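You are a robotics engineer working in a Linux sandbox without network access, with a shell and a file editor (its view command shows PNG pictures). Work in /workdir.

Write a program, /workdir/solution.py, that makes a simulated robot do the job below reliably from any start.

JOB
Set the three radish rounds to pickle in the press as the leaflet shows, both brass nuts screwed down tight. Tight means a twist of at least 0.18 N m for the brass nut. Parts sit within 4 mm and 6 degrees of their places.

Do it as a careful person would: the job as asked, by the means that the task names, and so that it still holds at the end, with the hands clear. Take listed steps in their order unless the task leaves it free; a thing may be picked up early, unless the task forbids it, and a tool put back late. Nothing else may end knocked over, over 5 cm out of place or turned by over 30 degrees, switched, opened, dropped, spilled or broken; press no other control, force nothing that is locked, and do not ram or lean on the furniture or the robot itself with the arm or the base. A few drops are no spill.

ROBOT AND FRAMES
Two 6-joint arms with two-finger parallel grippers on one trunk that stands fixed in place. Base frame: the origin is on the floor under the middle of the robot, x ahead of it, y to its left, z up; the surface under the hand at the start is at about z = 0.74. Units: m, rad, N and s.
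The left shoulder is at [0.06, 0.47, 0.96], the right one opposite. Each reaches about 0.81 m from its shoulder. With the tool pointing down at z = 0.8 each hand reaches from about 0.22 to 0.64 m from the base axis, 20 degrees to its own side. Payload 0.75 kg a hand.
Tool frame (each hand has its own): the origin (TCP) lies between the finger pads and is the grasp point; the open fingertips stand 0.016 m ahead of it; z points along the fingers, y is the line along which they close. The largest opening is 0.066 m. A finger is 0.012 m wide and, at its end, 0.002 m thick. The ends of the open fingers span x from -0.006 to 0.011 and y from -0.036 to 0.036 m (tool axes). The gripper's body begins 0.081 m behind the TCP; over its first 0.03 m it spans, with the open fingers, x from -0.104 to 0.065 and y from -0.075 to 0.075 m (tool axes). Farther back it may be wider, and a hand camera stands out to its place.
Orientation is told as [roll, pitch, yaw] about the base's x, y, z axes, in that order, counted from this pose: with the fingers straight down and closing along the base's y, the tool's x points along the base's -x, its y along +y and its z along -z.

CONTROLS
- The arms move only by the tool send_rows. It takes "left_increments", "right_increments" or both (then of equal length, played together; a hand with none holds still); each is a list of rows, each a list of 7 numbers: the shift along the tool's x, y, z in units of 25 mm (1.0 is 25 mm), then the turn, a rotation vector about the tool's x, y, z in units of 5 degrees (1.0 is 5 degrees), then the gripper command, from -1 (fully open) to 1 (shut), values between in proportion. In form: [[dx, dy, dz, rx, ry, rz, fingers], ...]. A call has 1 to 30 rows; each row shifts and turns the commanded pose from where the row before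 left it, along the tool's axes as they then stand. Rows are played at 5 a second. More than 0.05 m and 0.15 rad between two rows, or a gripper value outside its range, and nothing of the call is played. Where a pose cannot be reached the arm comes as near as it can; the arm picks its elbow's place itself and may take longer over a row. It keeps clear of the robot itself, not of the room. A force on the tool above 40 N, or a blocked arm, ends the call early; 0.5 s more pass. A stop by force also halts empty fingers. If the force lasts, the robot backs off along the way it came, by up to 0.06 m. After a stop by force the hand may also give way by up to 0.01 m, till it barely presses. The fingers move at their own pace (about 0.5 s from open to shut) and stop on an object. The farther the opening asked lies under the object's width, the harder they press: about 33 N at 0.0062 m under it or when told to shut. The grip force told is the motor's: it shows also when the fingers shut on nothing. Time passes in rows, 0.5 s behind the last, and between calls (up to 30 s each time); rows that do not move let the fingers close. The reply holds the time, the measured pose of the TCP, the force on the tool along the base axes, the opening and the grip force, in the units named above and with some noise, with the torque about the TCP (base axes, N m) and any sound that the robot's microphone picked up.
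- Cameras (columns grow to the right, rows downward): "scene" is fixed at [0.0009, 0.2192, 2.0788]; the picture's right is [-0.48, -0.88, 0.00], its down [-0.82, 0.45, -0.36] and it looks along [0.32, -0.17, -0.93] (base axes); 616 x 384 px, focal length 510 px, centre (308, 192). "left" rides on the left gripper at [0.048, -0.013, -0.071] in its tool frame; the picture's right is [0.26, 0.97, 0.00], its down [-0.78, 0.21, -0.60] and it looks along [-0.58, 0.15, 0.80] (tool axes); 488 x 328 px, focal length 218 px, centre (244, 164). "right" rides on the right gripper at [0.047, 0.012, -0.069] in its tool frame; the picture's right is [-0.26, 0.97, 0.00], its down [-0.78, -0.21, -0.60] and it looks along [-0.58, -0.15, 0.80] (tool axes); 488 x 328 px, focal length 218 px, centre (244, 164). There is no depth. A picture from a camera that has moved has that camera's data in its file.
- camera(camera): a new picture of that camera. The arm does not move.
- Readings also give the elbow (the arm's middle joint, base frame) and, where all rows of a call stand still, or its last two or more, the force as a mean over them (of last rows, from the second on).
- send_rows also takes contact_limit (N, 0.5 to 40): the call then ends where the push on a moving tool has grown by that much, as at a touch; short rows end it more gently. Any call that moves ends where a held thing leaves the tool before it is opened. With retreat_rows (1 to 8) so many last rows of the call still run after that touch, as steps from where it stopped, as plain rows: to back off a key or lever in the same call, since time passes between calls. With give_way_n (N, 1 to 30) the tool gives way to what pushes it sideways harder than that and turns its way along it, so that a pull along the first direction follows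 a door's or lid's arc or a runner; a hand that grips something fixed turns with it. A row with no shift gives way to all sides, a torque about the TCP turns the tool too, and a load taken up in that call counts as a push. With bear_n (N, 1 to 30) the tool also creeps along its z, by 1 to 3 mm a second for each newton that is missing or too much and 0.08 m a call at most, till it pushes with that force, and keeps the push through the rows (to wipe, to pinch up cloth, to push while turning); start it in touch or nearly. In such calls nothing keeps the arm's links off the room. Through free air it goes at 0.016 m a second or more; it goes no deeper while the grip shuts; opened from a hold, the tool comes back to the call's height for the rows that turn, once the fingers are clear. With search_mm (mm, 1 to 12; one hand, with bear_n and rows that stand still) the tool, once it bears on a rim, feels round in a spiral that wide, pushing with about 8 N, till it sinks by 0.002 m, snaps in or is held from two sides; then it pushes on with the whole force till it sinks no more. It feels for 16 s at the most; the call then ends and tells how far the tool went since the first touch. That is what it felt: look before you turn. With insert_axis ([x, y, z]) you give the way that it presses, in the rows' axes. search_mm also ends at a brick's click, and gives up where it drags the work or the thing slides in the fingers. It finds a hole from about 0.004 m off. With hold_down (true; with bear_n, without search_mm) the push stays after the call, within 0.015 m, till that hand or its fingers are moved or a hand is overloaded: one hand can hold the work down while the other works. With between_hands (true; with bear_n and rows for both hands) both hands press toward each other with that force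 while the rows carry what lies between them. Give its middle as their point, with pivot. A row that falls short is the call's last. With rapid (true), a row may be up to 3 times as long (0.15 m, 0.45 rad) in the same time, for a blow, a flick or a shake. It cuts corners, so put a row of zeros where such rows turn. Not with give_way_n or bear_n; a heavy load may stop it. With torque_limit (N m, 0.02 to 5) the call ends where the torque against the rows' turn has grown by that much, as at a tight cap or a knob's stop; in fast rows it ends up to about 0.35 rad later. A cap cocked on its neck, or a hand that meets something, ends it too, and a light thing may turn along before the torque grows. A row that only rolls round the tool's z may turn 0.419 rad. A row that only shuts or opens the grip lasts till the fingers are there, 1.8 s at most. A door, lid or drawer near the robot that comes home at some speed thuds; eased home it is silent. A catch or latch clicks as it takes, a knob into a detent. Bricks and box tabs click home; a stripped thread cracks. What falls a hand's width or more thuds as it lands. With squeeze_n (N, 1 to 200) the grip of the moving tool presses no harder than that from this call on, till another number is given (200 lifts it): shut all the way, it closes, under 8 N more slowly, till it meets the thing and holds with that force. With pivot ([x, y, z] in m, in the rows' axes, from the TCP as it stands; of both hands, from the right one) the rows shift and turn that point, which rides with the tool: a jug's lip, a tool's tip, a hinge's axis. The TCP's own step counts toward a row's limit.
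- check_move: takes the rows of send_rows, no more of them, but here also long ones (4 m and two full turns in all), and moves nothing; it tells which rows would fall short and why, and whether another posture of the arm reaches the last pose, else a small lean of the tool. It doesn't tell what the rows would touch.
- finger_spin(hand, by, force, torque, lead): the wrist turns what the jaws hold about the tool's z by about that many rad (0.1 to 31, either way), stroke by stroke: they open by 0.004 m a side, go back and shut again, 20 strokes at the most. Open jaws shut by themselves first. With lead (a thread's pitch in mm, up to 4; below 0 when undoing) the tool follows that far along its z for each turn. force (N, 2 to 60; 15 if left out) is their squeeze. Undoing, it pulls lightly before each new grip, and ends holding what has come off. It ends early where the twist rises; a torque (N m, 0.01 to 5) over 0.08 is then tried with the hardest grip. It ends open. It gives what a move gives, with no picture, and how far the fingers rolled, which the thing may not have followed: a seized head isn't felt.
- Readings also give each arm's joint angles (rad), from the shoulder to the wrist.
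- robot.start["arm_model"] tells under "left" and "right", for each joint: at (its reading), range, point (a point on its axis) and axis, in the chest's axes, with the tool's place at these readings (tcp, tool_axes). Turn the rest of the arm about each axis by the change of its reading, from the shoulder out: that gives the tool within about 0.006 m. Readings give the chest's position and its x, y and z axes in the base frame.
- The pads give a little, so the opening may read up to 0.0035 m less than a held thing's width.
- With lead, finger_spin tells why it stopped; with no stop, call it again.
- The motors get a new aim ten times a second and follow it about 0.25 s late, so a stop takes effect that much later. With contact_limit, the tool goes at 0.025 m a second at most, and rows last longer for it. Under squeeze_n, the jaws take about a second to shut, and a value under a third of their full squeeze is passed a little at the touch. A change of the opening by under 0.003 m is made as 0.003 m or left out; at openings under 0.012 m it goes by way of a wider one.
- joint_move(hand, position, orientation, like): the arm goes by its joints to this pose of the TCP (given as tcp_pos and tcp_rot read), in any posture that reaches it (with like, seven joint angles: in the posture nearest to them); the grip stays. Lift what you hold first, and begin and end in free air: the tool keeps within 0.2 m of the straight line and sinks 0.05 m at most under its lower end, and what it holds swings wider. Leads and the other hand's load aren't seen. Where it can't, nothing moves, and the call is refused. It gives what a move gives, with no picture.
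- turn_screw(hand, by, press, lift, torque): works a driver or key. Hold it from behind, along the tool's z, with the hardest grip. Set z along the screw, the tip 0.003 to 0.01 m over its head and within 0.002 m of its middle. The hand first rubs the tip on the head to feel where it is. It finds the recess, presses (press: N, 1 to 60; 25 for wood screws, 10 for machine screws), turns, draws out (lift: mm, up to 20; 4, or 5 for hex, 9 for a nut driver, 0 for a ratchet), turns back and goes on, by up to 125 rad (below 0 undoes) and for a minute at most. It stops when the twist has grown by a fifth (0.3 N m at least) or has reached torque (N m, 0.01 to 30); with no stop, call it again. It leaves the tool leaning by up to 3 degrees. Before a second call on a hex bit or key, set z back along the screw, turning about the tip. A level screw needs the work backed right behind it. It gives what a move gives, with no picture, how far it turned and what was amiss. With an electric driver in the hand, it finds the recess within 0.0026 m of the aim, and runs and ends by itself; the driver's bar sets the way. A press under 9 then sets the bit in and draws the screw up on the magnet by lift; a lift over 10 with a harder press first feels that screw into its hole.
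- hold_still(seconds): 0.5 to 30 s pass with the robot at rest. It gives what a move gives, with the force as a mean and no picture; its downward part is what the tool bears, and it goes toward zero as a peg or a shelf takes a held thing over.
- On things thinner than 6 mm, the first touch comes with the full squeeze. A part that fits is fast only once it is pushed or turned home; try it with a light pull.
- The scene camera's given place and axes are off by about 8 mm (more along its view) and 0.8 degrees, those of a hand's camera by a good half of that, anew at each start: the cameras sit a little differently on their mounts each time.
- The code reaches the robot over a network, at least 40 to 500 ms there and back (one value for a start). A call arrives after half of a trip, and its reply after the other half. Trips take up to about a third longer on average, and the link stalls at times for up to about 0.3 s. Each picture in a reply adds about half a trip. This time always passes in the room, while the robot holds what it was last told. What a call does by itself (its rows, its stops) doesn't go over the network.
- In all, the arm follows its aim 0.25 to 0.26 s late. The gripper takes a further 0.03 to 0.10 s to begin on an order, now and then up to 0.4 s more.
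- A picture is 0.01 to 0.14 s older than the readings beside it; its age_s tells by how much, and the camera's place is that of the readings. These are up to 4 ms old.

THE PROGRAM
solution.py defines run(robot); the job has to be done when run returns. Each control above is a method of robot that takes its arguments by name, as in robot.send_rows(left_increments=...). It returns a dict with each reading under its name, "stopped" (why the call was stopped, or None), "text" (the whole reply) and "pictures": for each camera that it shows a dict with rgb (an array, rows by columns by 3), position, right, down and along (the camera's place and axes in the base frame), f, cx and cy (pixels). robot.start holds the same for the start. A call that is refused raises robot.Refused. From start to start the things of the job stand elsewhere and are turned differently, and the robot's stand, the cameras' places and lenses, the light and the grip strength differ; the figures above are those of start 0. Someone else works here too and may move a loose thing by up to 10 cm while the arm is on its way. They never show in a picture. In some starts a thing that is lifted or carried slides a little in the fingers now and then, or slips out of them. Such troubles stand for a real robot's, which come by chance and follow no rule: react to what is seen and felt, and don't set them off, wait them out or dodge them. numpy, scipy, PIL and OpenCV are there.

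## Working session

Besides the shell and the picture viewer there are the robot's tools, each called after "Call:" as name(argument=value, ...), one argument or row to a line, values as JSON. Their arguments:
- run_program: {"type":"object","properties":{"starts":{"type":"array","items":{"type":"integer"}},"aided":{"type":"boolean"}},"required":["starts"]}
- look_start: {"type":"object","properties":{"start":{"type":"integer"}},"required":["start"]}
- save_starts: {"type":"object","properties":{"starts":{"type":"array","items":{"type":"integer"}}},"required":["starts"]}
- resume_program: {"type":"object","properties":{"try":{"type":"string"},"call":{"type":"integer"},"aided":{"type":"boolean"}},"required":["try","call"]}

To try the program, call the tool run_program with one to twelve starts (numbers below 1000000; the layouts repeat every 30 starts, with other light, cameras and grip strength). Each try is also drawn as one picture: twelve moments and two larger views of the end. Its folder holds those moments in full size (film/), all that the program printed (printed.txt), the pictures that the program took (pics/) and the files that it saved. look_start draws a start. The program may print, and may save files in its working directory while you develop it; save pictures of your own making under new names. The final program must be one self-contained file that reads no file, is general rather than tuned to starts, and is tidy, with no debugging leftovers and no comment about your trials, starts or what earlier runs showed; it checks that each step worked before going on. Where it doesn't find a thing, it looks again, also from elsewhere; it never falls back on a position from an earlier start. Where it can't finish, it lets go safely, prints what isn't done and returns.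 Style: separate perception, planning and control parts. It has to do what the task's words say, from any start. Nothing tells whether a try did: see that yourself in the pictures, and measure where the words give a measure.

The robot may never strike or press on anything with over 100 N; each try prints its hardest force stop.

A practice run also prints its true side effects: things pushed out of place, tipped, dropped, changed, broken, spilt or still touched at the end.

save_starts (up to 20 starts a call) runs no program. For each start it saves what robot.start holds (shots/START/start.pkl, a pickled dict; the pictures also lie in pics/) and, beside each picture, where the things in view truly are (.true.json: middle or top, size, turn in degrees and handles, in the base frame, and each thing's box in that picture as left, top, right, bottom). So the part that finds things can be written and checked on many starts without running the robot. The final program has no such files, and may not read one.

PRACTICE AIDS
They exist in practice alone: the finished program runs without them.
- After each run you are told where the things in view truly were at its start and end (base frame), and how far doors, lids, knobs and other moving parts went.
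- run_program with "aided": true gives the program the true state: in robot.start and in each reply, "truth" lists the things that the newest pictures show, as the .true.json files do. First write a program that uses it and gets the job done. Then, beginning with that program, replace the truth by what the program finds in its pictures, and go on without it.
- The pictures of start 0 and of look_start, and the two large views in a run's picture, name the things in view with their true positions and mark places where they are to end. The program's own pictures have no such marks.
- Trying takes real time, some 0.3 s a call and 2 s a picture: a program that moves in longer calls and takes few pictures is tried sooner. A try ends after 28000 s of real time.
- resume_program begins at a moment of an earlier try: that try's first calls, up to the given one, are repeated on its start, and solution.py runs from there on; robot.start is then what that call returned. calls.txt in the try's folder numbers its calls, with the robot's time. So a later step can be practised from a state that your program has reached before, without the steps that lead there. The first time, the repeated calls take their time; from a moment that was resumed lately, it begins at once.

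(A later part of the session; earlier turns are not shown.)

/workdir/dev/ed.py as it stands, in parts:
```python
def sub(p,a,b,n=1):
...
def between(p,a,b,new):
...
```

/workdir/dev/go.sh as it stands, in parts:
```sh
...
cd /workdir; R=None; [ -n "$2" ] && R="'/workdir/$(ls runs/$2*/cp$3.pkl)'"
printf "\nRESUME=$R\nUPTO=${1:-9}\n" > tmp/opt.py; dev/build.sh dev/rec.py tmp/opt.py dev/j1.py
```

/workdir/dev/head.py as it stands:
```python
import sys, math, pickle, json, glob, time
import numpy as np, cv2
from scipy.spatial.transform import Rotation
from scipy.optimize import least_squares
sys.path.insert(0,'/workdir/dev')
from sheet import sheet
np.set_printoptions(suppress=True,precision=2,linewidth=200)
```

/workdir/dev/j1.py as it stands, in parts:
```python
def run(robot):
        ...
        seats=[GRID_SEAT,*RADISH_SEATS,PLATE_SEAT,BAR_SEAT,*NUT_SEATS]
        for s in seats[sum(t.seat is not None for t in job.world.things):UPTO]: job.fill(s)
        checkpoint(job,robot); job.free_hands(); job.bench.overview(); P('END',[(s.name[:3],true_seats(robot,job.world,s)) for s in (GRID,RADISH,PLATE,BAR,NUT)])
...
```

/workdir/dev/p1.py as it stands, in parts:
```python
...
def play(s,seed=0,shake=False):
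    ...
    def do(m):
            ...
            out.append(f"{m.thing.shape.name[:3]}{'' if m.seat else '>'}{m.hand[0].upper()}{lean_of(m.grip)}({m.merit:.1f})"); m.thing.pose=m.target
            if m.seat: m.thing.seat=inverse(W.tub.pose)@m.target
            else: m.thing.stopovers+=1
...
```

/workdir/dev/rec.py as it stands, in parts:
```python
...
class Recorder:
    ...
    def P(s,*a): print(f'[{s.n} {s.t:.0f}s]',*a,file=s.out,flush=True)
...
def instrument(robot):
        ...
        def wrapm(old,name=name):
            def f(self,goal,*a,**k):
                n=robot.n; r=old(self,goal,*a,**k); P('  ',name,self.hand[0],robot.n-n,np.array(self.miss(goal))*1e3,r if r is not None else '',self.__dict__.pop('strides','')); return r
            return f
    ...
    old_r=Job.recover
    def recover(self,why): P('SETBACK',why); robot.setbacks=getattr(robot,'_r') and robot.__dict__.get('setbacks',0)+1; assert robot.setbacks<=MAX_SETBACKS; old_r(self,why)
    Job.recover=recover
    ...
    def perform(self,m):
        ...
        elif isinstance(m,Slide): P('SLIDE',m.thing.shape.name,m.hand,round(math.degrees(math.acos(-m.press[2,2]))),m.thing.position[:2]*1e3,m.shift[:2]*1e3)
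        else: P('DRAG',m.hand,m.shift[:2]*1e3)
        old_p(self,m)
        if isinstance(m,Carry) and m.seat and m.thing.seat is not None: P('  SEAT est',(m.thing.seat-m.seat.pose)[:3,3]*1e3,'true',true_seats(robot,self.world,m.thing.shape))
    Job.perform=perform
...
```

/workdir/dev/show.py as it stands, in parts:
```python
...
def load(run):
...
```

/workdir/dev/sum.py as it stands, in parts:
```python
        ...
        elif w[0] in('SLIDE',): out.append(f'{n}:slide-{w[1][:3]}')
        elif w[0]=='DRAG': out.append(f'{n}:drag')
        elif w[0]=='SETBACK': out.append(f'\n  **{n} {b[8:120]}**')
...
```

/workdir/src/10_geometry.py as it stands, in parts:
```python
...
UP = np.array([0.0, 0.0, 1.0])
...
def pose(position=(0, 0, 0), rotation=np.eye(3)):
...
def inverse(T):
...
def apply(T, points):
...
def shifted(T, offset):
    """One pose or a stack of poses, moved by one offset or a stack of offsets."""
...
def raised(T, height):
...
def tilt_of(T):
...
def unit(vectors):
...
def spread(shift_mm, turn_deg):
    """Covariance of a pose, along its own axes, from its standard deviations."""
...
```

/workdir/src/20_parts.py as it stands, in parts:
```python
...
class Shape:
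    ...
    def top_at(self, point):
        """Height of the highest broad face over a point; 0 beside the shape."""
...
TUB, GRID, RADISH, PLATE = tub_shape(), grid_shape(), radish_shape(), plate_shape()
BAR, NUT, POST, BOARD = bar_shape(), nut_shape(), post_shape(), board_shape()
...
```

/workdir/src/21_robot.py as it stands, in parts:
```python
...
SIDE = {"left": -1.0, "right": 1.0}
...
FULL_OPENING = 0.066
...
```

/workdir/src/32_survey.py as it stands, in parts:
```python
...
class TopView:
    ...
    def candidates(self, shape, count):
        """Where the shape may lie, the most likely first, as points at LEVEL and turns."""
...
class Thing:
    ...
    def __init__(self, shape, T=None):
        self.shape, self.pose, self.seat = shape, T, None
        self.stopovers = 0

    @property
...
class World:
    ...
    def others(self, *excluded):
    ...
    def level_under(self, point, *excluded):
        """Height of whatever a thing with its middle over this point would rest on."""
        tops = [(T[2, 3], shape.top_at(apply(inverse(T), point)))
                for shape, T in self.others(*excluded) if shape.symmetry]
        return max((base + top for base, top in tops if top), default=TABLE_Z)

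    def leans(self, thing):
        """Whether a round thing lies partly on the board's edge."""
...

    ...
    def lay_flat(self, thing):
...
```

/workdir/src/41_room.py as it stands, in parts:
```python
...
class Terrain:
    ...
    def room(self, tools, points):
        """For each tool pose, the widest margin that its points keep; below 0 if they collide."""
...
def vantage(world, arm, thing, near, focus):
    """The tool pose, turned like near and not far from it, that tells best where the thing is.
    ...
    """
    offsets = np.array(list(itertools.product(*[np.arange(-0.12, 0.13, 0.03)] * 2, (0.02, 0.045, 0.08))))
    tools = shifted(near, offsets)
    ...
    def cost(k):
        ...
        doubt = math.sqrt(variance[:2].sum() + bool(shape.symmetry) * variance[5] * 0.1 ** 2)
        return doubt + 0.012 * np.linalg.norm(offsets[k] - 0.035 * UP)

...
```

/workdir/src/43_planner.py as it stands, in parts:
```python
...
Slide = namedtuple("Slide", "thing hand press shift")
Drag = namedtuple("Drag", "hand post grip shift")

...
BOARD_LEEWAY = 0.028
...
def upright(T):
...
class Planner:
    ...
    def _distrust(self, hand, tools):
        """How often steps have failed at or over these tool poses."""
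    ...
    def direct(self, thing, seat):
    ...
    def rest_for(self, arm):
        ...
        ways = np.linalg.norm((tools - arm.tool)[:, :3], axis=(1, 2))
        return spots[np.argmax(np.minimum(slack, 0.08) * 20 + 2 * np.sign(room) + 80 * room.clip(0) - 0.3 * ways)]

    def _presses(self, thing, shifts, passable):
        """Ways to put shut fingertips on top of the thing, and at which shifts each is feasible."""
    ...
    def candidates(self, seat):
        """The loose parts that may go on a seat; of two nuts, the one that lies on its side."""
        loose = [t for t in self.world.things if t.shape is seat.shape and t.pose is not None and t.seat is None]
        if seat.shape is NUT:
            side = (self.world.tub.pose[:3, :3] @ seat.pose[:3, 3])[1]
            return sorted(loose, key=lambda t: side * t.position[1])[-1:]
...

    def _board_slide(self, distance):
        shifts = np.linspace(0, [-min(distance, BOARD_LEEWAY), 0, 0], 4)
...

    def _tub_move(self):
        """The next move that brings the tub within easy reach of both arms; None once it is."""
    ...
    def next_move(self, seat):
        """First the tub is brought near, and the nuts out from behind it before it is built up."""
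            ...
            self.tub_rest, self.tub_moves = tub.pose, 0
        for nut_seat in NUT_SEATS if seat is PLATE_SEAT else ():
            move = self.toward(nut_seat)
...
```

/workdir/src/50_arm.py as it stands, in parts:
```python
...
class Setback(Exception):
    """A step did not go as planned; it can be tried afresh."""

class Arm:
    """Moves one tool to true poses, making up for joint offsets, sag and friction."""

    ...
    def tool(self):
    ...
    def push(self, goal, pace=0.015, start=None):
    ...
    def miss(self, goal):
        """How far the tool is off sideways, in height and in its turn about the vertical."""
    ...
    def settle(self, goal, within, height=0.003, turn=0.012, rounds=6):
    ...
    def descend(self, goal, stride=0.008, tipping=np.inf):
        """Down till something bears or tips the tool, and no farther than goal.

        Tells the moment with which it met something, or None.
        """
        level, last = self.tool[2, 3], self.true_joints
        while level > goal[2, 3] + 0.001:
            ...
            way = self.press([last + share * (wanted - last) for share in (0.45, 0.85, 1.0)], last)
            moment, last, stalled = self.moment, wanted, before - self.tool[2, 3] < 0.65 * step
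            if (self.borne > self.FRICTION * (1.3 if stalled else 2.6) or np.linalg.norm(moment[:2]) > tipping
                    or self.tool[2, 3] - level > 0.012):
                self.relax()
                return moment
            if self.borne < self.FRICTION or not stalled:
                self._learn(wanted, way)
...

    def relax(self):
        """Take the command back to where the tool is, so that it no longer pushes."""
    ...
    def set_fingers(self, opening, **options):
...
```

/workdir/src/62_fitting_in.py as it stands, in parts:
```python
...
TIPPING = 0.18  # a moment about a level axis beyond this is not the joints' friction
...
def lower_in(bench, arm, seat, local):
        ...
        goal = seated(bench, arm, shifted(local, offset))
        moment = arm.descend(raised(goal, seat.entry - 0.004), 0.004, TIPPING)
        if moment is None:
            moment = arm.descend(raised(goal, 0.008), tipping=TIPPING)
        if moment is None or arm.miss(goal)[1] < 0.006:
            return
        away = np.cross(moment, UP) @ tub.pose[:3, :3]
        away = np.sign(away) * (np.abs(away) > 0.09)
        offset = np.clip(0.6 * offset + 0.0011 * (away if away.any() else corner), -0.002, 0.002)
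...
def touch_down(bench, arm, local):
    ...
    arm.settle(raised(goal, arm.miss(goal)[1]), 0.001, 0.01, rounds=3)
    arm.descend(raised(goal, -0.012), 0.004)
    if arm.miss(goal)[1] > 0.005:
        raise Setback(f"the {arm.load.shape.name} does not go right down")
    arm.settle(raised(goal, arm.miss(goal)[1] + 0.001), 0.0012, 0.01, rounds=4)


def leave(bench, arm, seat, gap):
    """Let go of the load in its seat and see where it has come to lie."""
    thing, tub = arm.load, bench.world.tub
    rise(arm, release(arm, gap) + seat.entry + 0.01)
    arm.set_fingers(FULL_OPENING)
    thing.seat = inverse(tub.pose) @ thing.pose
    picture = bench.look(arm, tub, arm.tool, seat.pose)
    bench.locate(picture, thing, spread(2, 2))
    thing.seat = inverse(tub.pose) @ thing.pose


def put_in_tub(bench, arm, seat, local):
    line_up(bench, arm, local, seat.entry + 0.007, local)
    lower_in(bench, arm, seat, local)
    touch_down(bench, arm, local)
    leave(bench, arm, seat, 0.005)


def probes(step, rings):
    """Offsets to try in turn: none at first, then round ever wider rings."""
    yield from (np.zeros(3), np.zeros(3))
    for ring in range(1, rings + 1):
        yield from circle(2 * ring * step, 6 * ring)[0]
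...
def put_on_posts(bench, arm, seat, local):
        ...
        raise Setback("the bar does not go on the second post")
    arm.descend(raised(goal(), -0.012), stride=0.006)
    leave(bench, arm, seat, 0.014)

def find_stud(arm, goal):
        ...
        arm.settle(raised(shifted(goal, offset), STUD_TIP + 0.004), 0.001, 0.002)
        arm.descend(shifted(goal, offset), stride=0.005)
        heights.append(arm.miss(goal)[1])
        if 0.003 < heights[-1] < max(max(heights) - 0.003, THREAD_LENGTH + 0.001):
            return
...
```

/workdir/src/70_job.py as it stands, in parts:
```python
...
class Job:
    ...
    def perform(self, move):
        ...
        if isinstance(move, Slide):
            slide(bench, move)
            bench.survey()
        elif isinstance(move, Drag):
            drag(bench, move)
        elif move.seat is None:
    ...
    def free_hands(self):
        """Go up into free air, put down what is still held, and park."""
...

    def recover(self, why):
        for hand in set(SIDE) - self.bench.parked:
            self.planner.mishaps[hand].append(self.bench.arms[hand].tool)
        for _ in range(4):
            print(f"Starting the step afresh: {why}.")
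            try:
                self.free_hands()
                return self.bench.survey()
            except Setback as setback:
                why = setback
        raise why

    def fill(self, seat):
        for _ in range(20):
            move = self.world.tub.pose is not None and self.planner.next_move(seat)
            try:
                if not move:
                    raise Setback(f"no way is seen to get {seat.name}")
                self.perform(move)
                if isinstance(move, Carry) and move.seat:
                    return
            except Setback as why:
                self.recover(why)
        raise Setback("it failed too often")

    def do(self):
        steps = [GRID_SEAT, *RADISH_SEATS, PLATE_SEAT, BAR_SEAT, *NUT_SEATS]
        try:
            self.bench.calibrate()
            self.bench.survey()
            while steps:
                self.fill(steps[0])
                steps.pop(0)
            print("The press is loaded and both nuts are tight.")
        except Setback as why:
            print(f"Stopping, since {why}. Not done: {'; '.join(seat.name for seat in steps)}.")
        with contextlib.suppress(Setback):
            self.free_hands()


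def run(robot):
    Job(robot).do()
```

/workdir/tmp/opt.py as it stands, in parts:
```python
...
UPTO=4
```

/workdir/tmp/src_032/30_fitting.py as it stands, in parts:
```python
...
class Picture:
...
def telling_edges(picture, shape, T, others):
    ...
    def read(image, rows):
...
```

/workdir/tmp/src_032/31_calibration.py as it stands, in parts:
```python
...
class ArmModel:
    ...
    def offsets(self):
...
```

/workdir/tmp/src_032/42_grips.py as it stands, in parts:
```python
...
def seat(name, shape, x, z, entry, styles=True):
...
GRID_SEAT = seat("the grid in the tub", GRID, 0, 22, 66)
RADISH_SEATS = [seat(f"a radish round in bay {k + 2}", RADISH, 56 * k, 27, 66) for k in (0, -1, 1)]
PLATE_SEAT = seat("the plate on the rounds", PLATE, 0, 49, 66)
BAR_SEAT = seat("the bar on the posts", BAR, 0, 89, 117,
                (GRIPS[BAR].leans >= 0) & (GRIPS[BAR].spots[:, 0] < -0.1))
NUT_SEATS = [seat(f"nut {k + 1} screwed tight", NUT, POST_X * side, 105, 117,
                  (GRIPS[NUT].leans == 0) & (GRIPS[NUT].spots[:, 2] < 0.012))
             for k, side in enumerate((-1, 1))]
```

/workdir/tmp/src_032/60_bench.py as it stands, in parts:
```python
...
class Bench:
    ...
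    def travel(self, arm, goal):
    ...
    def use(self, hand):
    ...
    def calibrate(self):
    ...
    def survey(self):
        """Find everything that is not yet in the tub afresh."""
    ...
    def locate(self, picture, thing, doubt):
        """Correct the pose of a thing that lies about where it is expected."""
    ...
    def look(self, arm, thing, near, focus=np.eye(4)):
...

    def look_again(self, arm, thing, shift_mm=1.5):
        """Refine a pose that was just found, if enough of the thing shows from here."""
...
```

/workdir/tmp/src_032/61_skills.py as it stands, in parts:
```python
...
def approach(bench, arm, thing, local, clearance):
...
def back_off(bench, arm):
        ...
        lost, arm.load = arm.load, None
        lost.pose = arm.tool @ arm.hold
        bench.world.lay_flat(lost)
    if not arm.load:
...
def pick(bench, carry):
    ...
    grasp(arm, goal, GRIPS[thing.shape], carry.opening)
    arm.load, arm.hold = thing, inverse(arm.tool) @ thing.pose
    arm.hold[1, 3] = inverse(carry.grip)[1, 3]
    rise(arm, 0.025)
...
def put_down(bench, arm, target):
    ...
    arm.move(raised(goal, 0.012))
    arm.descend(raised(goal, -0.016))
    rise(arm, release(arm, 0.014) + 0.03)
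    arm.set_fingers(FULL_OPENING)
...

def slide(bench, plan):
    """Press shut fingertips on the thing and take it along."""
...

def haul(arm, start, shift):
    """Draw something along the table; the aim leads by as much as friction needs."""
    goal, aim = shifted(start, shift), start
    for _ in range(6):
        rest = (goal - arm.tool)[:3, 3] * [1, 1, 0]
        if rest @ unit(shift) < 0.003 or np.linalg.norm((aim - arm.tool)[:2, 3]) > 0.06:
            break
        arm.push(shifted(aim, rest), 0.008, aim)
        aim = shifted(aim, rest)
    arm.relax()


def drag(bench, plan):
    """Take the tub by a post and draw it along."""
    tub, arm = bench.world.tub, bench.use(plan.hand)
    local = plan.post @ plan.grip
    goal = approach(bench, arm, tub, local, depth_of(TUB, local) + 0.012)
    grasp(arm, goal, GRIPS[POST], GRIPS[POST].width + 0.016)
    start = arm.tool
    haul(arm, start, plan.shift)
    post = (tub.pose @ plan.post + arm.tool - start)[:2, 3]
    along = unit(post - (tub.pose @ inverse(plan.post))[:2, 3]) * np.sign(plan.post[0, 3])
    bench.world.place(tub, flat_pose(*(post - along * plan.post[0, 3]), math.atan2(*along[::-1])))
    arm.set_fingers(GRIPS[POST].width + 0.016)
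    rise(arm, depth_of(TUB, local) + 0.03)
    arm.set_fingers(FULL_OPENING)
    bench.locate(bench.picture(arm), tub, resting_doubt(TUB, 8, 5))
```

View /workdir/tmp/a.png

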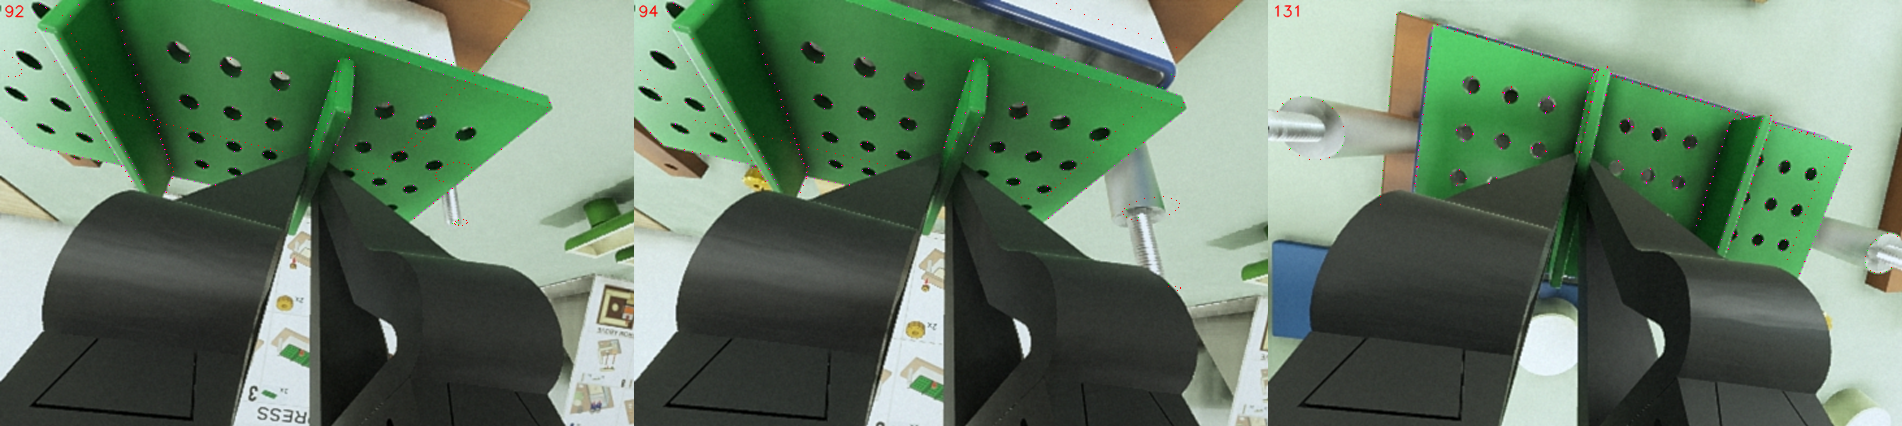

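```bash
cd /workdir; grep -B12 -A12 "SETBACK.*\(left\|slip\|stopped\)" runs/032_start2/dev.txt | cut -c1-190 | tail -40; cat > tmp/q.py <<'E'
exec(open('/workdir/dev/lib.py').read())
for r in sorted(glob.glob('/workdir/runs/0[12345]*')):
    try: d=pickle.load(open(r+'/log.pkl','rb')); d['log']
    except Exception: continue
    for n,(name,kw,rep) in enumerate(d['log']):
        s=rep.get('stopped')
        if s and 'torque' not in s and 'twist' not in s: print(r[-11:],n+d.get('offset',0),name,s[:120],[l for l in rep['text'].split('\n') if 'heard' in l])
E
python tmp/q.py | tail -20
```

```text
[462 773s]    fit tub 1.00/179 [-0.7  1.6  0.4] [-0.  -0.3 -0.6] err [-0.5  1.7  0.1] yaw 0.2 tilt 0.3/0
[462 773s]    fit plate 0.90/156 [-0.8 -2.9  2.2] [-0.7 -0.6 -0.1] err [0.1 1.4 0.6] yaw 0.3 tilt 0.9/0
[462 773s]   SEAT est [-2.1 -1.8  0.2] true [(array([-2., -1., 49.]), 0)]
[462 773s] CARRY bar right lean 0 merit 4.3 [ 562.4 -235.2] -> the bar on the posts
[466 786s]    fit bar 1.00/219 [-2.2  2.3 -2.5] [ 0.1 -0.3  0.1] err [-1.4  2.5 -2.5] yaw 0.8 tilt 0.3/0
[467 788s]    settle r 0 [ 1.9  1.5 -4.6] 
[468 788s]    fit bar 1.01/221 [ 0.1  0.2 -0. ] [-0.  -0.2 -0. ] err [-1.4  2.6 -2.5] yaw 0.8 tilt 0.4/0
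[469 789s]    fingers 48 -> 48.0 0.1
[469 789s]    settle r 0 [ 1.2  0.  -0.5] 
[472 793s]    descend r 3 [ 0.8  0.7 -0.3] False
[473 794s]    fingers 0 -> 31.5 30.2
[476 796s]    fit bar 1.01/133 [0.2 0.1 0.1] [0.  0.1 0. ] err [-1.1  2.5 -2. ] yaw 0.9 tilt 0.6/1
[477 799s] SETBACK the right arm stopped short (stopped in row 6 (right hand): the held thing left the tool; the commanded pose is now the measured one)
[483 808s] CARRY bar right lean 0 merit 4.2 [ 554.7 -236.6] -> the bar on the posts
[485 814s]    fit bar 0.99/217 [-4.2  0.4 -2.6] [ 0.2 -0.5  0.3] err [-1.6  2.7 -2.6] yaw 1.0 tilt 0.6/0
[486 815s]    settle r 0 [1.  0.6 3.4] 
[487 815s]    fit bar 1.01/221 [-0.2 -0.1 -0.3] [-0.1  0.  -0. ] err [-1.7  2.5 -2.8] yaw 1.0 tilt 0.5/0
[488 817s]    fingers 48 -> 48.0 0.1
[488 817s]    settle r 0 [1. 0. 6.] 
[491 821s]    descend r 3 [ 0.4  0.5 -1.8] False
[492 822s]    fingers 0 -> 31.5 30.3
[495 824s]    fit bar 1.01/133 [0.2 0.  0.4] [-0.   0.  -0.1] err [-0.9  2.5 -2.9] yaw 0.9 tilt 0.0/0
[497 831s]    fit bar 0.92/148 [-0.4  0.1 -4.7] [-0.   2.4  0.1] err [-2.   1.5 -2.6] yaw 0.3 tilt 1.3/2
[497 831s]    fit tub 1.00/112 [-0.2  1.9  1.2] [ 0.4 -0.6 -0.1] err [-1.8  1.3  0.8] yaw 0.1 tilt 0.7/0
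[499 833s]    fit bar 0.90/143 [-0.  0.  0.] [-0.  0. -0.] err [-1.9  1.5 -2.8] yaw 0.4 tilt 2.2/2
020_start21 355 send_rows stopped in row 5 (right hand): it sank and bears again, or is held from two sides; the commanded pose is now the measure []
020_start21 365 send_rows stopped in row 5 (right hand): it sank and bears again, or is held from two sides; the commanded pose is now the measure []
025_start21 403 send_rows stopped in row 6 (right hand): the held thing left the tool; the commanded pose is now the measured one []
026_start21 415 finger_spin the grip shut on nothing []
026_start21 417 finger_spin the jaws are shut, and hold nothing []
026_start21 419 finger_spin the jaws are shut, and hold nothing []
026_start21 421 finger_spin the jaws are shut, and hold nothing []
026_start21 423 finger_spin the jaws are shut, and hold nothing []
027_start21 415 send_rows stopped in row 5 (right hand): the held thing left the tool; the commanded pose is now the measured one []
/032_start2 477 send_rows stopped in row 6 (right hand): the held thing left the tool; the commanded pose is now the measured one []
```

```bash
cd /workdir; cat > tmp/e.py <<'E'
exec(open('/workdir/dev/ed.py').read())
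a='src/50_arm.py'
sub(a,'''class Arm:
''','''Contact = namedtuple("Contact", "tool moment")


class Arm:
''')
sub(a,'''        """Down till something bears or tips the tool, and no farther than goal.

        Tells the moment with which it met something, or None.
        """
''','''        """Down till something bears or tips the tool, and no farther than goal; tells of a contact."""
''')
sub(a,'''            moment, last, stalled = self.moment, wanted, before - self.tool[2, 3] < 0.65 * step
            if (self.borne > self.FRICTION * (1.3 if stalled else 2.6) or np.linalg.norm(moment[:2]) > tipping
                    or self.tool[2, 3] - level > 0.012):
                self.relax()
                return moment
''','''            last, stalled = wanted, before - self.tool[2, 3] < 0.65 * step
            if (self.borne > self.FRICTION * (1.3 if stalled else 2.6) or self.tool[2, 3] - level > 0.012
                    or np.linalg.norm(self.moment[:2]) > tipping):
                contact = Contact(self.tool, self.moment)
                self.relax()
                return contact
''')
sub(a,'''    def relax(self):''','''    def land(self, goal, stride, beyond=0.012):
        """Down onto whatever lies at about the goal; tells how high over the goal that is."""
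        contact = self.descend(raised(goal, -beyond), stride)
        return (contact.tool if contact else self.tool)[2, 3] - goal[2, 3]

    def relax(self):''')
f='src/62_fitting_in.py'
sub(f,'''        moment = arm.descend(raised(goal, seat.entry - 0.004), 0.004, TIPPING)
        if moment is None:
            moment = arm.descend(raised(goal, 0.008), tipping=TIPPING)
        if moment is None or arm.miss(goal)[1] < 0.006:
            return
        away = np.cross(moment, UP) @ tub.pose[:3, :3]
''','''        contact = (arm.descend(raised(goal, seat.entry - 0.004), 0.004, TIPPING)
                   or arm.descend(raised(goal, 0.008), tipping=TIPPING))
        if not contact or contact.tool[2, 3] < goal[2, 3] + 0.006:
            return
        away = np.cross(contact.moment, UP) @ tub.pose[:3, :3]
''')
sub(f,'''    arm.descend(raised(goal, -0.012), 0.004)
    if arm.miss(goal)[1] > 0.005:
        raise Setback(f"the {arm.load.shape.name} does not go right down")
    arm.settle(raised(goal, arm.miss(goal)[1] + 0.001), 0.0012, 0.01, rounds=4)
''','''    height = arm.land(goal, 0.004)
    if height > 0.006:
        raise Setback(f"the {arm.load.shape.name} does not go right down")
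    arm.settle(raised(goal, height + 0.001), 0.0012, 0.003, rounds=4)
''')
sub(f,'''        arm.descend(shifted(goal, offset), stride=0.005)
        heights.append(arm.miss(goal)[1])
''','''        heights.append(arm.land(shifted(goal, offset), 0.005, beyond=0))
''')
sub(f,"    arm.descend(raised(goal(), -0.012), stride=0.006)\n","    arm.land(goal(), 0.006)\n")
between(f,'def leave','def put_in_tub','''def leave(bench, arm, seat, gap):
    """Let go of the load in its seat and see where it has come to lie."""
    thing = arm.load
    rise(arm, release(arm, gap) + seat.entry + 0.01)
    thing.seat = inverse(bench.world.tub.pose) @ thing.pose
    bench.inspect(arm, thing, arm.tool, spread(2, 2))


def centre(bench, plan):
    """Slide a round that lies in the tub, but off its seat, to the middle of the bay."""
    thing, arm, tub = plan.thing, bench.use(plan.hand), bench.world.tub
    local = inverse(thing.pose) @ plan.press
    bench.inspect(arm, thing, raised(plan.press, 0.045), spread(5, 2))
    if not fills(thing, plan.seat):
        thing.retouches += 1
        bench.travel(arm, raised(thing.pose @ local, 0.04))
        rub(arm, thing, thing.pose @ local, (tub.pose @ plan.seat.pose - thing.pose)[:3, 3] * [1, 1, 0])
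        thing.seat = inverse(tub.pose) @ thing.pose
        bench.inspect(arm, thing, arm.tool, spread(4, 2))


''')
k='src/61_skills.py'
between(k,'def slide(bench','def drag','''def haul(arm, start, shift):
    """Draw something along; the aim leads by as much as friction needs."""
    goal, aim = shifted(start, shift), start
    near = min(0.003, 0.2 * np.linalg.norm(shift))
    for _ in range(6):
        rest = (goal - arm.tool)[:3, 3] * [1, 1, 0]
        if rest @ unit(shift) < near or np.linalg.norm((aim - arm.tool)[:2, 3]) > 0.06:
            break
        arm.push(shifted(aim, rest), 0.008, aim)
        aim = shifted(aim, rest)
    arm.relax()


def rub(arm, thing, press, shift):
    """Press shut fingertips on the thing and take it along."""
    arm.set_fingers(0.0, squeeze_n=200)
    press = raised(press, arm.land(press, 0.008, beyond=0.016))
    arm.push(raised(press, -0.011))
    haul(arm, raised(press, -0.011), shift)
    thing.pose = shifted(thing.pose, (arm.tool - press)[:3, 3] * [1, 1, 0])
    rise(arm, 0.05)


def slide(bench, plan):
    thing, arm = plan.thing, bench.use(plan.hand)
    rub(arm, thing, approach(bench, arm, thing, inverse(upright(thing.pose)) @ plan.press, 0.02), plan.shift)
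    bench.survey()


''')
sub(k,'''    arm.descend(raised(goal, -0.016))
    rise(arm, release''','''    if arm.land(goal, 0.006, beyond=0.016) > 0.011:
        raise Setback(f"something lies where the {thing.shape.name} is to be put down")
    rise(arm, release''')
sub(k,'''        lost.pose = arm.tool @ arm.hold
''','''        lost.pose, lost.seat = arm.tool @ arm.hold, None
''')
sub(k,'''    arm.load, arm.hold = thing, inverse(arm.tool) @ thing.pose
''','''    arm.load, arm.hold, thing.seat = thing, inverse(arm.tool) @ thing.pose, None
''')
sub(k,"        lost.pose, lost.seat = arm.tool @ arm.hold, None\n","        lost.pose = arm.tool @ arm.hold\n")
b='src/60_bench.py'
sub(b,'''    def look_again(self''','''    def inspect(self, arm, thing, near, doubt):
        """Measure, with an empty hand, where a thing lies in the tub."""
        tub = self.world.tub
        arm.set_fingers(FULL_OPENING)
        picture = self.look(arm, tub, near, thing.seat)
        thing.seat = None  # it counts as loose unless it is seen here
        self.locate(picture, thing, doubt if thing.shape.symmetry else doubt * np.diag([1, 1, 1, 0.01, 0.01, 1]))
        thing.seat = inverse(tub.pose) @ thing.pose

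    def look_again(self''')
s='src/32_survey.py'
sub(s,"        self.stopovers = 0\n","        self.stopovers = self.retouches = 0\n")
sub(s,'''        tops = [(T[2, 3], shape.top_at(apply(inverse(T), point)))
                for shape, T in self.others(*excluded) if shape.symmetry]
''','''        tops = [(t.pose[2, 3], t.shape.top_at(apply(inverse(t.pose), point))) for t in self.things
                if t.pose is not None and t not in excluded and (t.shape.symmetry or t.seat is not None)]
''')
r='src/41_room.py'
sub(r,"np.arange(-0.12, 0.13, 0.03)] * 2, (0.02, 0.045, 0.08))","np.arange(-0.12, 0.13, 0.03)] * 2, (0.02, 0.045, 0.08, 0.13))")
sub(r,"        return doubt + 0.012 * np.linalg.norm(offsets[k] - 0.035 * UP)","        return doubt + 0.012 * np.linalg.norm(offsets[k] - 0.035 * UP) + 0.05 / len(index)")
E
python tmp/e.py; sed -n '/^class Grips/,$p' src/42_grips.py | tail -22
```

```text
    PLATE: Grips(PLATE, [(x, 0, 25) for x in (-22, -11, 0, 11, 22)], (0,), 26, 30),
    BAR: Grips(BAR, [(x, 0, 11) for x in (-POST_X, -72, -35, 0, 35, 72)], (0,), 32, 40),
    NUT: Grips(NUT, [(-1.5, 0, 10.5), (0, 0, 14)], (0,), 28, 40),
    POST: Grips(POST, [(0, 0, 50), (0, 0, 77)], (0,), 18, 40),
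}

# A seat lies along the tub's axes; a part enters it from so high, and styles tells which grips do.
Seat = namedtuple("Seat", "name shape pose entry styles")


def seat(name, shape, x, z, entry, styles=True):
    return Seat(name, shape, pose(np.array([x, 0, z]) * MM), (entry - z) * MM, styles)


GRID_SEAT = seat("the grid in the tub", GRID, 0, 22, 66)
RADISH_SEATS = [seat(f"a radish round in bay {k + 2}", RADISH, 56 * k, 27, 66) for k in (0, -1, 1)]
PLATE_SEAT = seat("the plate on the rounds", PLATE, 0, 49, 66)
BAR_SEAT = seat("the bar on the posts", BAR, 0, 89, 117,
                (GRIPS[BAR].leans >= 0) & (GRIPS[BAR].spots[:, 0] < -0.1))
NUT_SEATS = [seat(f"nut {k + 1} screwed tight", NUT, POST_X * side, 105, 117,
                  (GRIPS[NUT].leans == 0) & (GRIPS[NUT].spots[:, 2] < 0.012))
             for k, side in enumerate((-1, 1))]
```

```bash
cd /workdir; cat > tmp/e.py <<'E'
exec(open('/workdir/dev/ed.py').read())
b='src/60_bench.py'
between(b,'    def inspect(self','    def look_again','''    def inspect(self, arm, thing, near, doubt):
        """Measure, with an empty hand, where a thing lies in the tub; unseen, it counts as loose."""
        world, tub = self.world, self.world.tub
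        arm.set_fingers(FULL_OPENING)
        picture = self.look(arm, tub, near, inverse(tub.pose) @ thing.pose)
        if len(telling_edges(picture, thing.shape, thing.pose, world.others(thing))) < 30:
            self.travel(arm, vantage(world, arm, thing, near, np.eye(4)))
            picture = self.picture(arm)
        thing.seat = None
        self.locate(picture, thing, doubt)
        thing.seat = inverse(tub.pose) @ thing.pose

''')
f='src/62_fitting_in.py'
between(f,'def leave','def put_in_tub','''def leave(bench, arm, seat, gap):
    """Let go of the load in its seat."""
    thing = arm.load
    depth = release(arm, gap)
    thing.seat = inverse(bench.world.tub.pose) @ thing.pose
    thing.attempts += 1
    rise(arm, depth + seat.entry + 0.01)
    if thing.shape is NUT:
        thing.seat = seat.pose
    else:
        bench.inspect(arm, thing, arm.tool, spread(2, 2 if thing.shape.symmetry else 0.2))


def centre(bench, plan):
    """Slide a round that lies in the tub, but off its seat, to the middle of the bay."""
    thing, arm, tub = plan.thing, bench.use(plan.hand), bench.world.tub
    offset = plan.press[:3, 3] - thing.position
    bench.inspect(arm, thing, raised(plan.press, 0.045), spread(5, 0.2))
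    if not fills(thing, plan.seat):
        thing.attempts += 1
        press = pose(thing.position + offset, plan.press[:3, :3])
        bench.travel(arm, raised(press, 0.03))
        rub(arm, thing, press, (tub.pose @ plan.seat.pose - thing.pose)[:3, 3] * [1, 1, 0])
        bench.world.lay_flat(thing)
        thing.seat = inverse(tub.pose) @ thing.pose
        bench.inspect(arm, thing, arm.tool, spread(4, 0.2))


''')
sub('src/32_survey.py',"self.stopovers = self.retouches = 0","self.stopovers = self.attempts = 0  # how often it was put down on the way, and in the tub")
sub('src/32_survey.py','''    def leans(self, thing):''','''    def in_tub(self, thing):
        return (np.abs(apply(inverse(self.tub.pose), thing.position)[:2]) < GRID.size[:2] / 2).all()

    def leans(self, thing):''')
open('src/42_grips.py','a').write('''SEATS = [GRID_SEAT, *RADISH_SEATS, PLATE_SEAT, BAR_SEAT, *NUT_SEATS]


def fills(thing, seat):
    """Whether the thing was seen to sit right; the margin grows toward the 4 mm allowed, try by try."""
    if thing.shape is not seat.shape or thing.seat is None:
        return False
    gap = (thing.seat - seat.pose)[:3, 3]
    return (np.linalg.norm(gap[:2]) < min(0.0025 + 0.0005 * thing.attempts, 0.0045)
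            and abs(gap[2]) < 0.006 and tilt_of(thing.seat) < math.radians(5))


def open_seats(world):
    return [seat for seat in SEATS if not any(fills(thing, seat) for thing in world.things)]
''')
p='src/43_planner.py'
sub(p,'''Drag = namedtuple(''','''Centring = namedtuple("Centring", "thing hand press seat")
Drag = namedtuple(''')
sub(p,'''        loose = [t for t in self.world.things if t.shape is seat.shape and t.pose is not None and t.seat is None]
''','''        loose = [t for t in self.world.things if t.shape is seat.shape and t.pose is not None
                 and not any(fills(t, other) for other in SEATS)]
''')
sub(p,'''        """The loose parts that may go on a seat;''','''        """The parts that may go on a seat;''')
between(p,'    def _board_slide','    def _tub_move','''    def _short_slide(self, thing, shift):
        """The first hand and press that take the thing so far, if there is one."""
        presses, feasible = self._presses(thing, np.linspace(0, shift, 4), np.ones(4, bool))
        return next((press for press, fine in zip(presses, feasible) if fine.all()), None)

    def _board_slide(self, distance):
        shift = np.array([-min(distance, BOARD_LEEWAY), 0, 0])
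        way = self._short_slide(self.world.board, shift)
        return way and Slide(self.world.board, *way, shift)

    def _stray_move(self, thing):
        """A move that brings a round, which lies astray in the tub, to the nearest open bay."""
        shifts = [((self.world.tub.pose @ seat.pose - thing.pose)[:3, 3] * [1, 1, 0], seat)
                  for seat in open_seats(self.world) if seat.shape is RADISH]
        shift, seat = min(shifts, key=lambda pair: np.linalg.norm(pair[0]))
        way = self._short_slide(thing, shift)
        return Centring(thing, *way, seat) if way else self.direct(thing, seat)

''')
sub(p,'''        for nut_seat in NUT_SEATS if seat is PLATE_SEAT else ():''','''        for thing in self.candidates(seat) if seat.shape is RADISH else ():
            if self.world.in_tub(thing):
                return self._stray_move(thing)
        for nut_seat in NUT_SEATS if seat is PLATE_SEAT else ():''')
sub(p,'''        return spots[np.argmax(np.minimum(slack, 0.08) * 20 + 2 * np.sign(room) + 80 * room.clip(0) - 0.3 * ways)]
''','''        merits = np.minimum(slack, 0.08) * 20 + 2 * np.sign(room) + 80 * room.clip(0) - 0.3 * ways
        return spots[np.argmax(merits - self._distrust(arm.hand, tools))]
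''')
j='src/70_job.py'
sub(j,'''            slide(bench, move)
            bench.survey()
''','''            slide(bench, move)
        elif isinstance(move, Centring):
            centre(bench, move)
''')
between(j,'    def recover(self','def run(','''    def recover(self, why):
        for _ in range(4):
            print(f"Starting the step afresh: {why}.")
            for hand in set(SIDE) - self.bench.parked:
                self.planner.mishaps[hand].append(self.bench.arms[hand].tool)
            try:
                self.free_hands()
                return self.bench.survey()
            except Setback as setback:
                why = setback
        raise why

    def fill(self, seat):
        for _ in range(24):
            if seat.name not in (other.name for other in open_seats(self.world)):
                return
            move = self.world.tub.pose is not None and self.planner.next_move(seat)
            try:
                if not move:
                    raise Setback(f"no way is seen to get {seat.name}")
                self.perform(move)
            except Setback as why:
                self.recover(why)
        raise Setback("a step has failed too often")

    def do(self):
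        try:
            self.bench.calibrate()
            self.bench.survey()
            for seat in SEATS:
                self.fill(seat)
            print("The press is loaded and both nuts are tight.")
        except Setback as why:
            print(f"Stopping, since {why}. Not done: {'; '.join(s.name for s in open_seats(self.world))}.")
        with contextlib.suppress(Setback):
            self.free_hands()


''')
sub('dev/j1.py',"for s in seats[sum(t.seat is not None for t in job.world.things):UPTO]: job.fill(s)","for s in seats[:UPTO]: job.fill(s)")
sub('dev/rec.py',"        else: P('DRAG'","        elif isinstance(m,Centring): P('CENTRE',m.hand,round(math.degrees(math.acos(-m.press[2,2]))),m.seat.name,apply(inverse(self.world.tub.pose),m.thing.position)*1e3)\n        else: P('DRAG'")
sub('dev/rec.py',"if isinstance(m,Carry) and m.seat and","if isinstance(m,(Carry,Centring)) and m.seat and")
sub('dev/rec.py',"r if r is not None else '',","r.moment if r is not None else '',")
sub('dev/sum.py',"        elif w[0]=='DRAG'","        elif w[0]=='CENTRE': out.append(f'{n}:CENTRE')\n        elif w[0]=='DRAG'")
sub('dev/p1.py',"if m.seat: m.thing.seat=inverse(W.tub.pose)@m.target","if m.seat: m.thing.seat=inverse(W.tub.pose)@m.target")
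E
python tmp/e.py; python dev/p1.py "[0,3]"; dev/go.sh
```

```text
0 dragL8[-27   3] dragR-8[-19   0] griL20(4.3) radL20(3.4) rad>R-8(3.5) radR-8(4.1) rad>R45(2.4) radL-8(4.1) nut>R-8(3.7) slide-plaL34[-6  2] plaL-20(5.0) barR45(3.9) nutR0(4.6) nutL0(4.5) 17s
3 gri>L0(3.8) dragL-15[  0 104] griL-25(4.2) radR-8(4.1) rad>L-8(3.4) radR-8(4.1) radL-8(4.1) nut>R8(3.5) pla>R45(2.8) plaR-30(4.8) barR0(4.2) nutR0(4.6) nutL0(4.4) 15s
2418 solution.py
```

Call:
run_program(
  starts=[0,3,5,8],
  aided=true,
)

```text
start 0: the program ran to its end; ended at 380 s after 224 calls; force stops 0; side effects: none; picture: runs/035_start0/film.png
truly, at the start (base frame, m): radish round middle [0.368, -0.152, 0.754], turned -136.0 degrees; radish round middle [0.664, -0.078, 0.751], turned -64.0 degrees; radish round middle [0.314, 0.171, 0.751], turned -64.0 degrees; press tub middle [0.498, -0.011, 0.799], turned -92.0 degrees; drain grid middle [0.463, 0.268, 0.751], turned 3.0 degrees; pressing plate middle [0.641, 0.107, 0.76], turned -81.0 degrees; cross bar middle [0.584, -0.209, 0.748], turned -6.0 degrees; brass nut middle [0.333, -0.301, 0.749], turned -102.0 degrees; brass nut middle [0.388, -0.231, 0.749], turned 59.0 degrees; small cutting board middle [0.372, -0.03, 0.743], turned -90.0 degrees; noodle chute middle [0.497, 0.348, 0.764], turned 180.0 degrees; noodle chute middle [0.497, 0.418, 0.764], turned 180.0 degrees; thumb nut middle [0.437, -0.53, 0.75], turned -90.0 degrees
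truly, at the end (base frame, m): radish round middle [0.473, -0.01, 0.778], turned 149.0 degrees; radish round middle [0.664, -0.078, 0.751], turned -64.0 degrees; radish round middle [0.474, -0.065, 0.778], turned -63.0 degrees; press tub middle [0.474, -0.009, 0.799], turned -89.0 degrees; drain grid middle [0.475, -0.009, 0.774], turned 91.0 degrees; pressing plate middle [0.641, 0.107, 0.76], turned -81.0 degrees; cross bar middle [0.584, -0.209, 0.748], turned -6.0 degrees; brass nut middle [0.333, -0.301, 0.749], turned -102.0 degrees; brass nut middle [0.388, -0.231, 0.749], turned 59.0 degrees; short post middle [0.367, 0.562, 0.771], turned -90.0 degrees; short post middle [0.412, 0.562, 0.771], turned -90.0 degrees; medium post middle [0.457, 0.562, 0.791], turned -90.0 degrees; thumb nut middle [0.437, -0.61, 0.75], turned -90.0 degrees; thumb nut middle [0.437, -0.53, 0.75], turned -90.0 degrees; medium post middle [0.502, 0.562, 0.791], turned -90.0 degrees; tall post middle [0.547, 0.562, 0.811], turned -90.0 degrees
Starting the step afresh: no way is seen to get a radish round in bay 3.
Starting the step afresh: no way is seen to get a radish round in bay 3.
Starting the step afresh: no way is seen to get a radish round in bay 3.
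Starting the step afresh: no way is seen to get a radish round in bay 3.
Starting the step afresh: no way is seen to get a radish round in bay 3.

start 3: the program ran to its end; ended at 1878 s after 1193 calls; force stops 0; side effects: none; picture: runs/035_start3/film.png
truly, at the start (base frame, m): radish round middle [0.425, 0.231, 0.751], turned -3.0 degrees; radish round middle [0.474, 0.144, 0.751], turned -138.0 degrees; radish round middle [0.289, -0.062, 0.757], turned -36.0 degrees; press tub middle [0.451, -0.112, 0.799], turned -89.0 degrees; drain grid middle [0.329, 0.117, 0.751], turned 7.0 degrees; pressing plate middle [0.612, -0.075, 0.76], turned -99.0 degrees; cross bar middle [0.447, -0.27, 0.748], turned 0.0 degrees; brass nut middle [0.488, -0.325, 0.749], turned -123.0 degrees; brass nut middle [0.615, -0.305, 0.749], turned 83.0 degrees; small cutting board middle [0.298, -0.102, 0.743], turned -66.0 degrees; noodle chute middle [0.447, 0.298, 0.764], turned 180.0 degrees; noodle chute middle [0.447, 0.368, 0.764], turned 180.0 degrees; thumb nut middle [0.387, -0.58, 0.75], turned -90.0 degrees
truly, at the end (base frame, m): press tub middle [0.442, -0.012, 0.799], turned -92.0 degrees; pressing plate middle [0.443, -0.009, 0.809], turned -93.0 degrees; cross bar middle [0.442, -0.012, 0.838], turned 88.0 degrees; brass nut middle [0.437, -0.12, 0.855], turned 23.0 degrees; brass nut middle [0.446, 0.096, 0.855], turned 37.0 degrees; short post middle [0.317, 0.512, 0.771], turned -90.0 degrees; medium post middle [0.407, 0.512, 0.791], turned -90.0 degrees; short post middle [0.362, 0.512, 0.771], turned -90.0 degrees; thumb nut middle [0.387, -0.58, 0.75], turned -90.0 degrees; thumb nut middle [0.387, -0.66, 0.75], turned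 -90.0 degrees; medium post middle [0.452, 0.512, 0.791], turned -90.0 degrees; tall post middle [0.497, 0.512, 0.811], turned -90.0 degrees; post rack middle [0.452, 0.512, 0.751], turned -90.0 degrees; tall post middle [0.542, 0.512, 0.811], turned -90.0 degrees; noodle chute middle [0.447, 0.438, 0.764], turned 180.0 degrees; riser pipe middle [0.587, 0.512, 0.833], turned -90.0 degrees
Starting the step afresh: the plate does not go right down.
Starting the step afresh: the tub is not where it was.
Starting the step afresh: the tub is not where it was.
Starting the step afresh: the plate does not go right down.
Starting the step afresh: the tub is not where it was.

start 5: the program ran to its end; ended at 1023 s after 577 calls; force stops 3, the hardest at 48 N; side effects: pp bar is still touched; picture: runs/035_start5/film.png
truly, at the start (base frame, m): radish round middle [0.355, 0.197, 0.757], turned 19.0 degrees; radish round middle [0.642, 0.372, 0.751], turned 52.0 degrees; radish round middle [0.314, -0.039, 0.751], turned 77.0 degrees; press tub middle [0.488, 0.121, 0.799], turned -87.0 degrees; drain grid middle [0.439, 0.331, 0.751], turned 170.0 degrees; pressing plate middle [0.636, 0.047, 0.76], turned -113.0 degrees; cross bar middle [0.609, -0.167, 0.748], turned -132.0 degrees; brass nut middle [0.466, -0.102, 0.749], turned 164.0 degrees; brass nut middle [0.368, -0.103, 0.749], turned 94.0 degrees; small cutting board middle [0.348, 0.16, 0.743], turned -92.0 degrees; thumb nut middle [0.437, -0.38, 0.75], turned -90.0 degrees; noodle chute middle [0.497, 0.498, 0.764], turned 180.0 degrees; thumb nut middle [0.437, -0.46, 0.75], turned -90.0 degrees; fan guard middle [0.607, -0.395, 0.774], turned -90.0 degrees
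truly, at the end (base frame, m): press tub middle [0.57, 0.088, 0.799], turned -110.0 degrees; pressing plate middle [0.572, 0.084, 0.809], turned 70.0 degrees; cross bar middle [0.561, 0.12, 0.911], turned 85.0 degrees; brass nut middle [0.368, -0.025, 0.749], turned -50.0 degrees; brass nut middle [0.368, -0.103, 0.749], turned 94.0 degrees; small cutting board middle [0.348, 0.16, 0.743], turned -92.0 degrees; leaflet middle [0.825, 0.13, 0.873], turned -92.0 degrees; noodle chute middle [0.497, 0.498, 0.764], turned 180.0 degrees; thumb nut middle [0.437, -0.46, 0.75], turned -90.0 degrees; noodle chute middle [0.497, 0.568, 0.764], turned 180.0 degrees; thumb nut middle [0.437, -0.38, 0.75], turned -90.0 degrees
Starting the step afresh: the nut is not where it was.
Starting the step afresh: the tub is not where it was.
Starting the step afresh: the tub is not where it was.
Starting the step afresh: the left arm stopped short (stopped in row 12 (left hand): the arm was blocked; the commanded pose is now the measured one).
Starting the step afresh: the left arm stopped short (stopped in row 22 (left hand): the force on the tool passed its limit at 48 N (the readings are from after the stop); the commanded pose is now the measured one).
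Starting the step afresh: the left arm stopped short (stopped in row 6 (left hand): the force on the tool passed its limit at 41 N (the readings are from after the stop); the commanded pose is now the measured one).
Starting the step afresh: the left arm stopped short (stopped in row 6 (left hand): the force on the tool passed its limit at 40 N (the readings are from after the stop); the commanded pose is now the measured one).

start 8: the program ran to its end; ended at 1086 s after 651 calls; force stops 0; side effects: none; picture: runs/035_start8/film.png
truly, at the start (base frame, m): radish round middle [0.324, 0.039, 0.755], turned 164.0 degrees; radish round middle [0.621, 0.184, 0.751], turned 21.0 degrees; radish round middle [0.517, -0.307, 0.751], turned -115.0 degrees; press tub middle [0.491, -0.047, 0.799], turned -95.0 degrees; drain grid middle [0.388, 0.225, 0.751], turned -44.0 degrees; pressing plate middle [0.625, -0.03, 0.76], turned -90.0 degrees; cross bar middle [0.469, -0.212, 0.748], turned -1.0 degrees; brass nut middle [0.302, -0.276, 0.749], turned -32.0 degrees; brass nut middle [0.646, -0.161, 0.749], turned -85.0 degrees; small cutting board middle [0.363, -0.027, 0.743], turned -93.0 degrees; noodle chute middle [0.497, 0.348, 0.764], turned 180.0 degrees; thumb nut middle [0.437, -0.53, 0.75], turned -90.0 degrees; noodle chute middle [0.497, 0.418, 0.764], turned 180.0 degrees
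truly, at the end (base frame, m): press tub middle [0.472, -0.015, 0.799], turned -87.0 degrees; drain grid middle [0.473, -0.015, 0.774], turned -87.0 degrees; pressing plate middle [0.473, -0.015, 0.809], turned -86.0 degrees; cross bar middle [0.473, -0.015, 0.838], turned 93.0 degrees; brass nut middle [0.478, -0.123, 0.855], turned 168.0 degrees; brass nut middle [0.467, 0.093, 0.855], turned -126.0 degrees; short post middle [0.367, 0.562, 0.771], turned -90.0 degrees; short post middle [0.412, 0.562, 0.771], turned -90.0 degrees; medium post middle [0.457, 0.562, 0.791], turned -90.0 degrees; thumb nut middle [0.437, -0.61, 0.75], turned -90.0 degrees; medium post middle [0.502, 0.562, 0.791], turned -90.0 degrees; thumb nut middle [0.437, -0.53, 0.75], turned -90.0 degrees; tall post middle [0.547, 0.562, 0.811], turned -90.0 degrees; post rack middle [0.502, 0.562, 0.751], turned -90.0 degrees; noodle chute middle [0.497, 0.488, 0.764], turned 180.0 degrees; tall post middle [0.592, 0.562, 0.811], turned -90.0 degrees
Starting the step afresh: the right arm stopped short (stopped in row 9 (right hand): the held thing left the tool; the commanded pose is now the measured one).
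Starting the step afresh: the right arm stopped short (stopped in row 4 (right hand): the held thing left the tool; the commanded pose is now the measured one).
```

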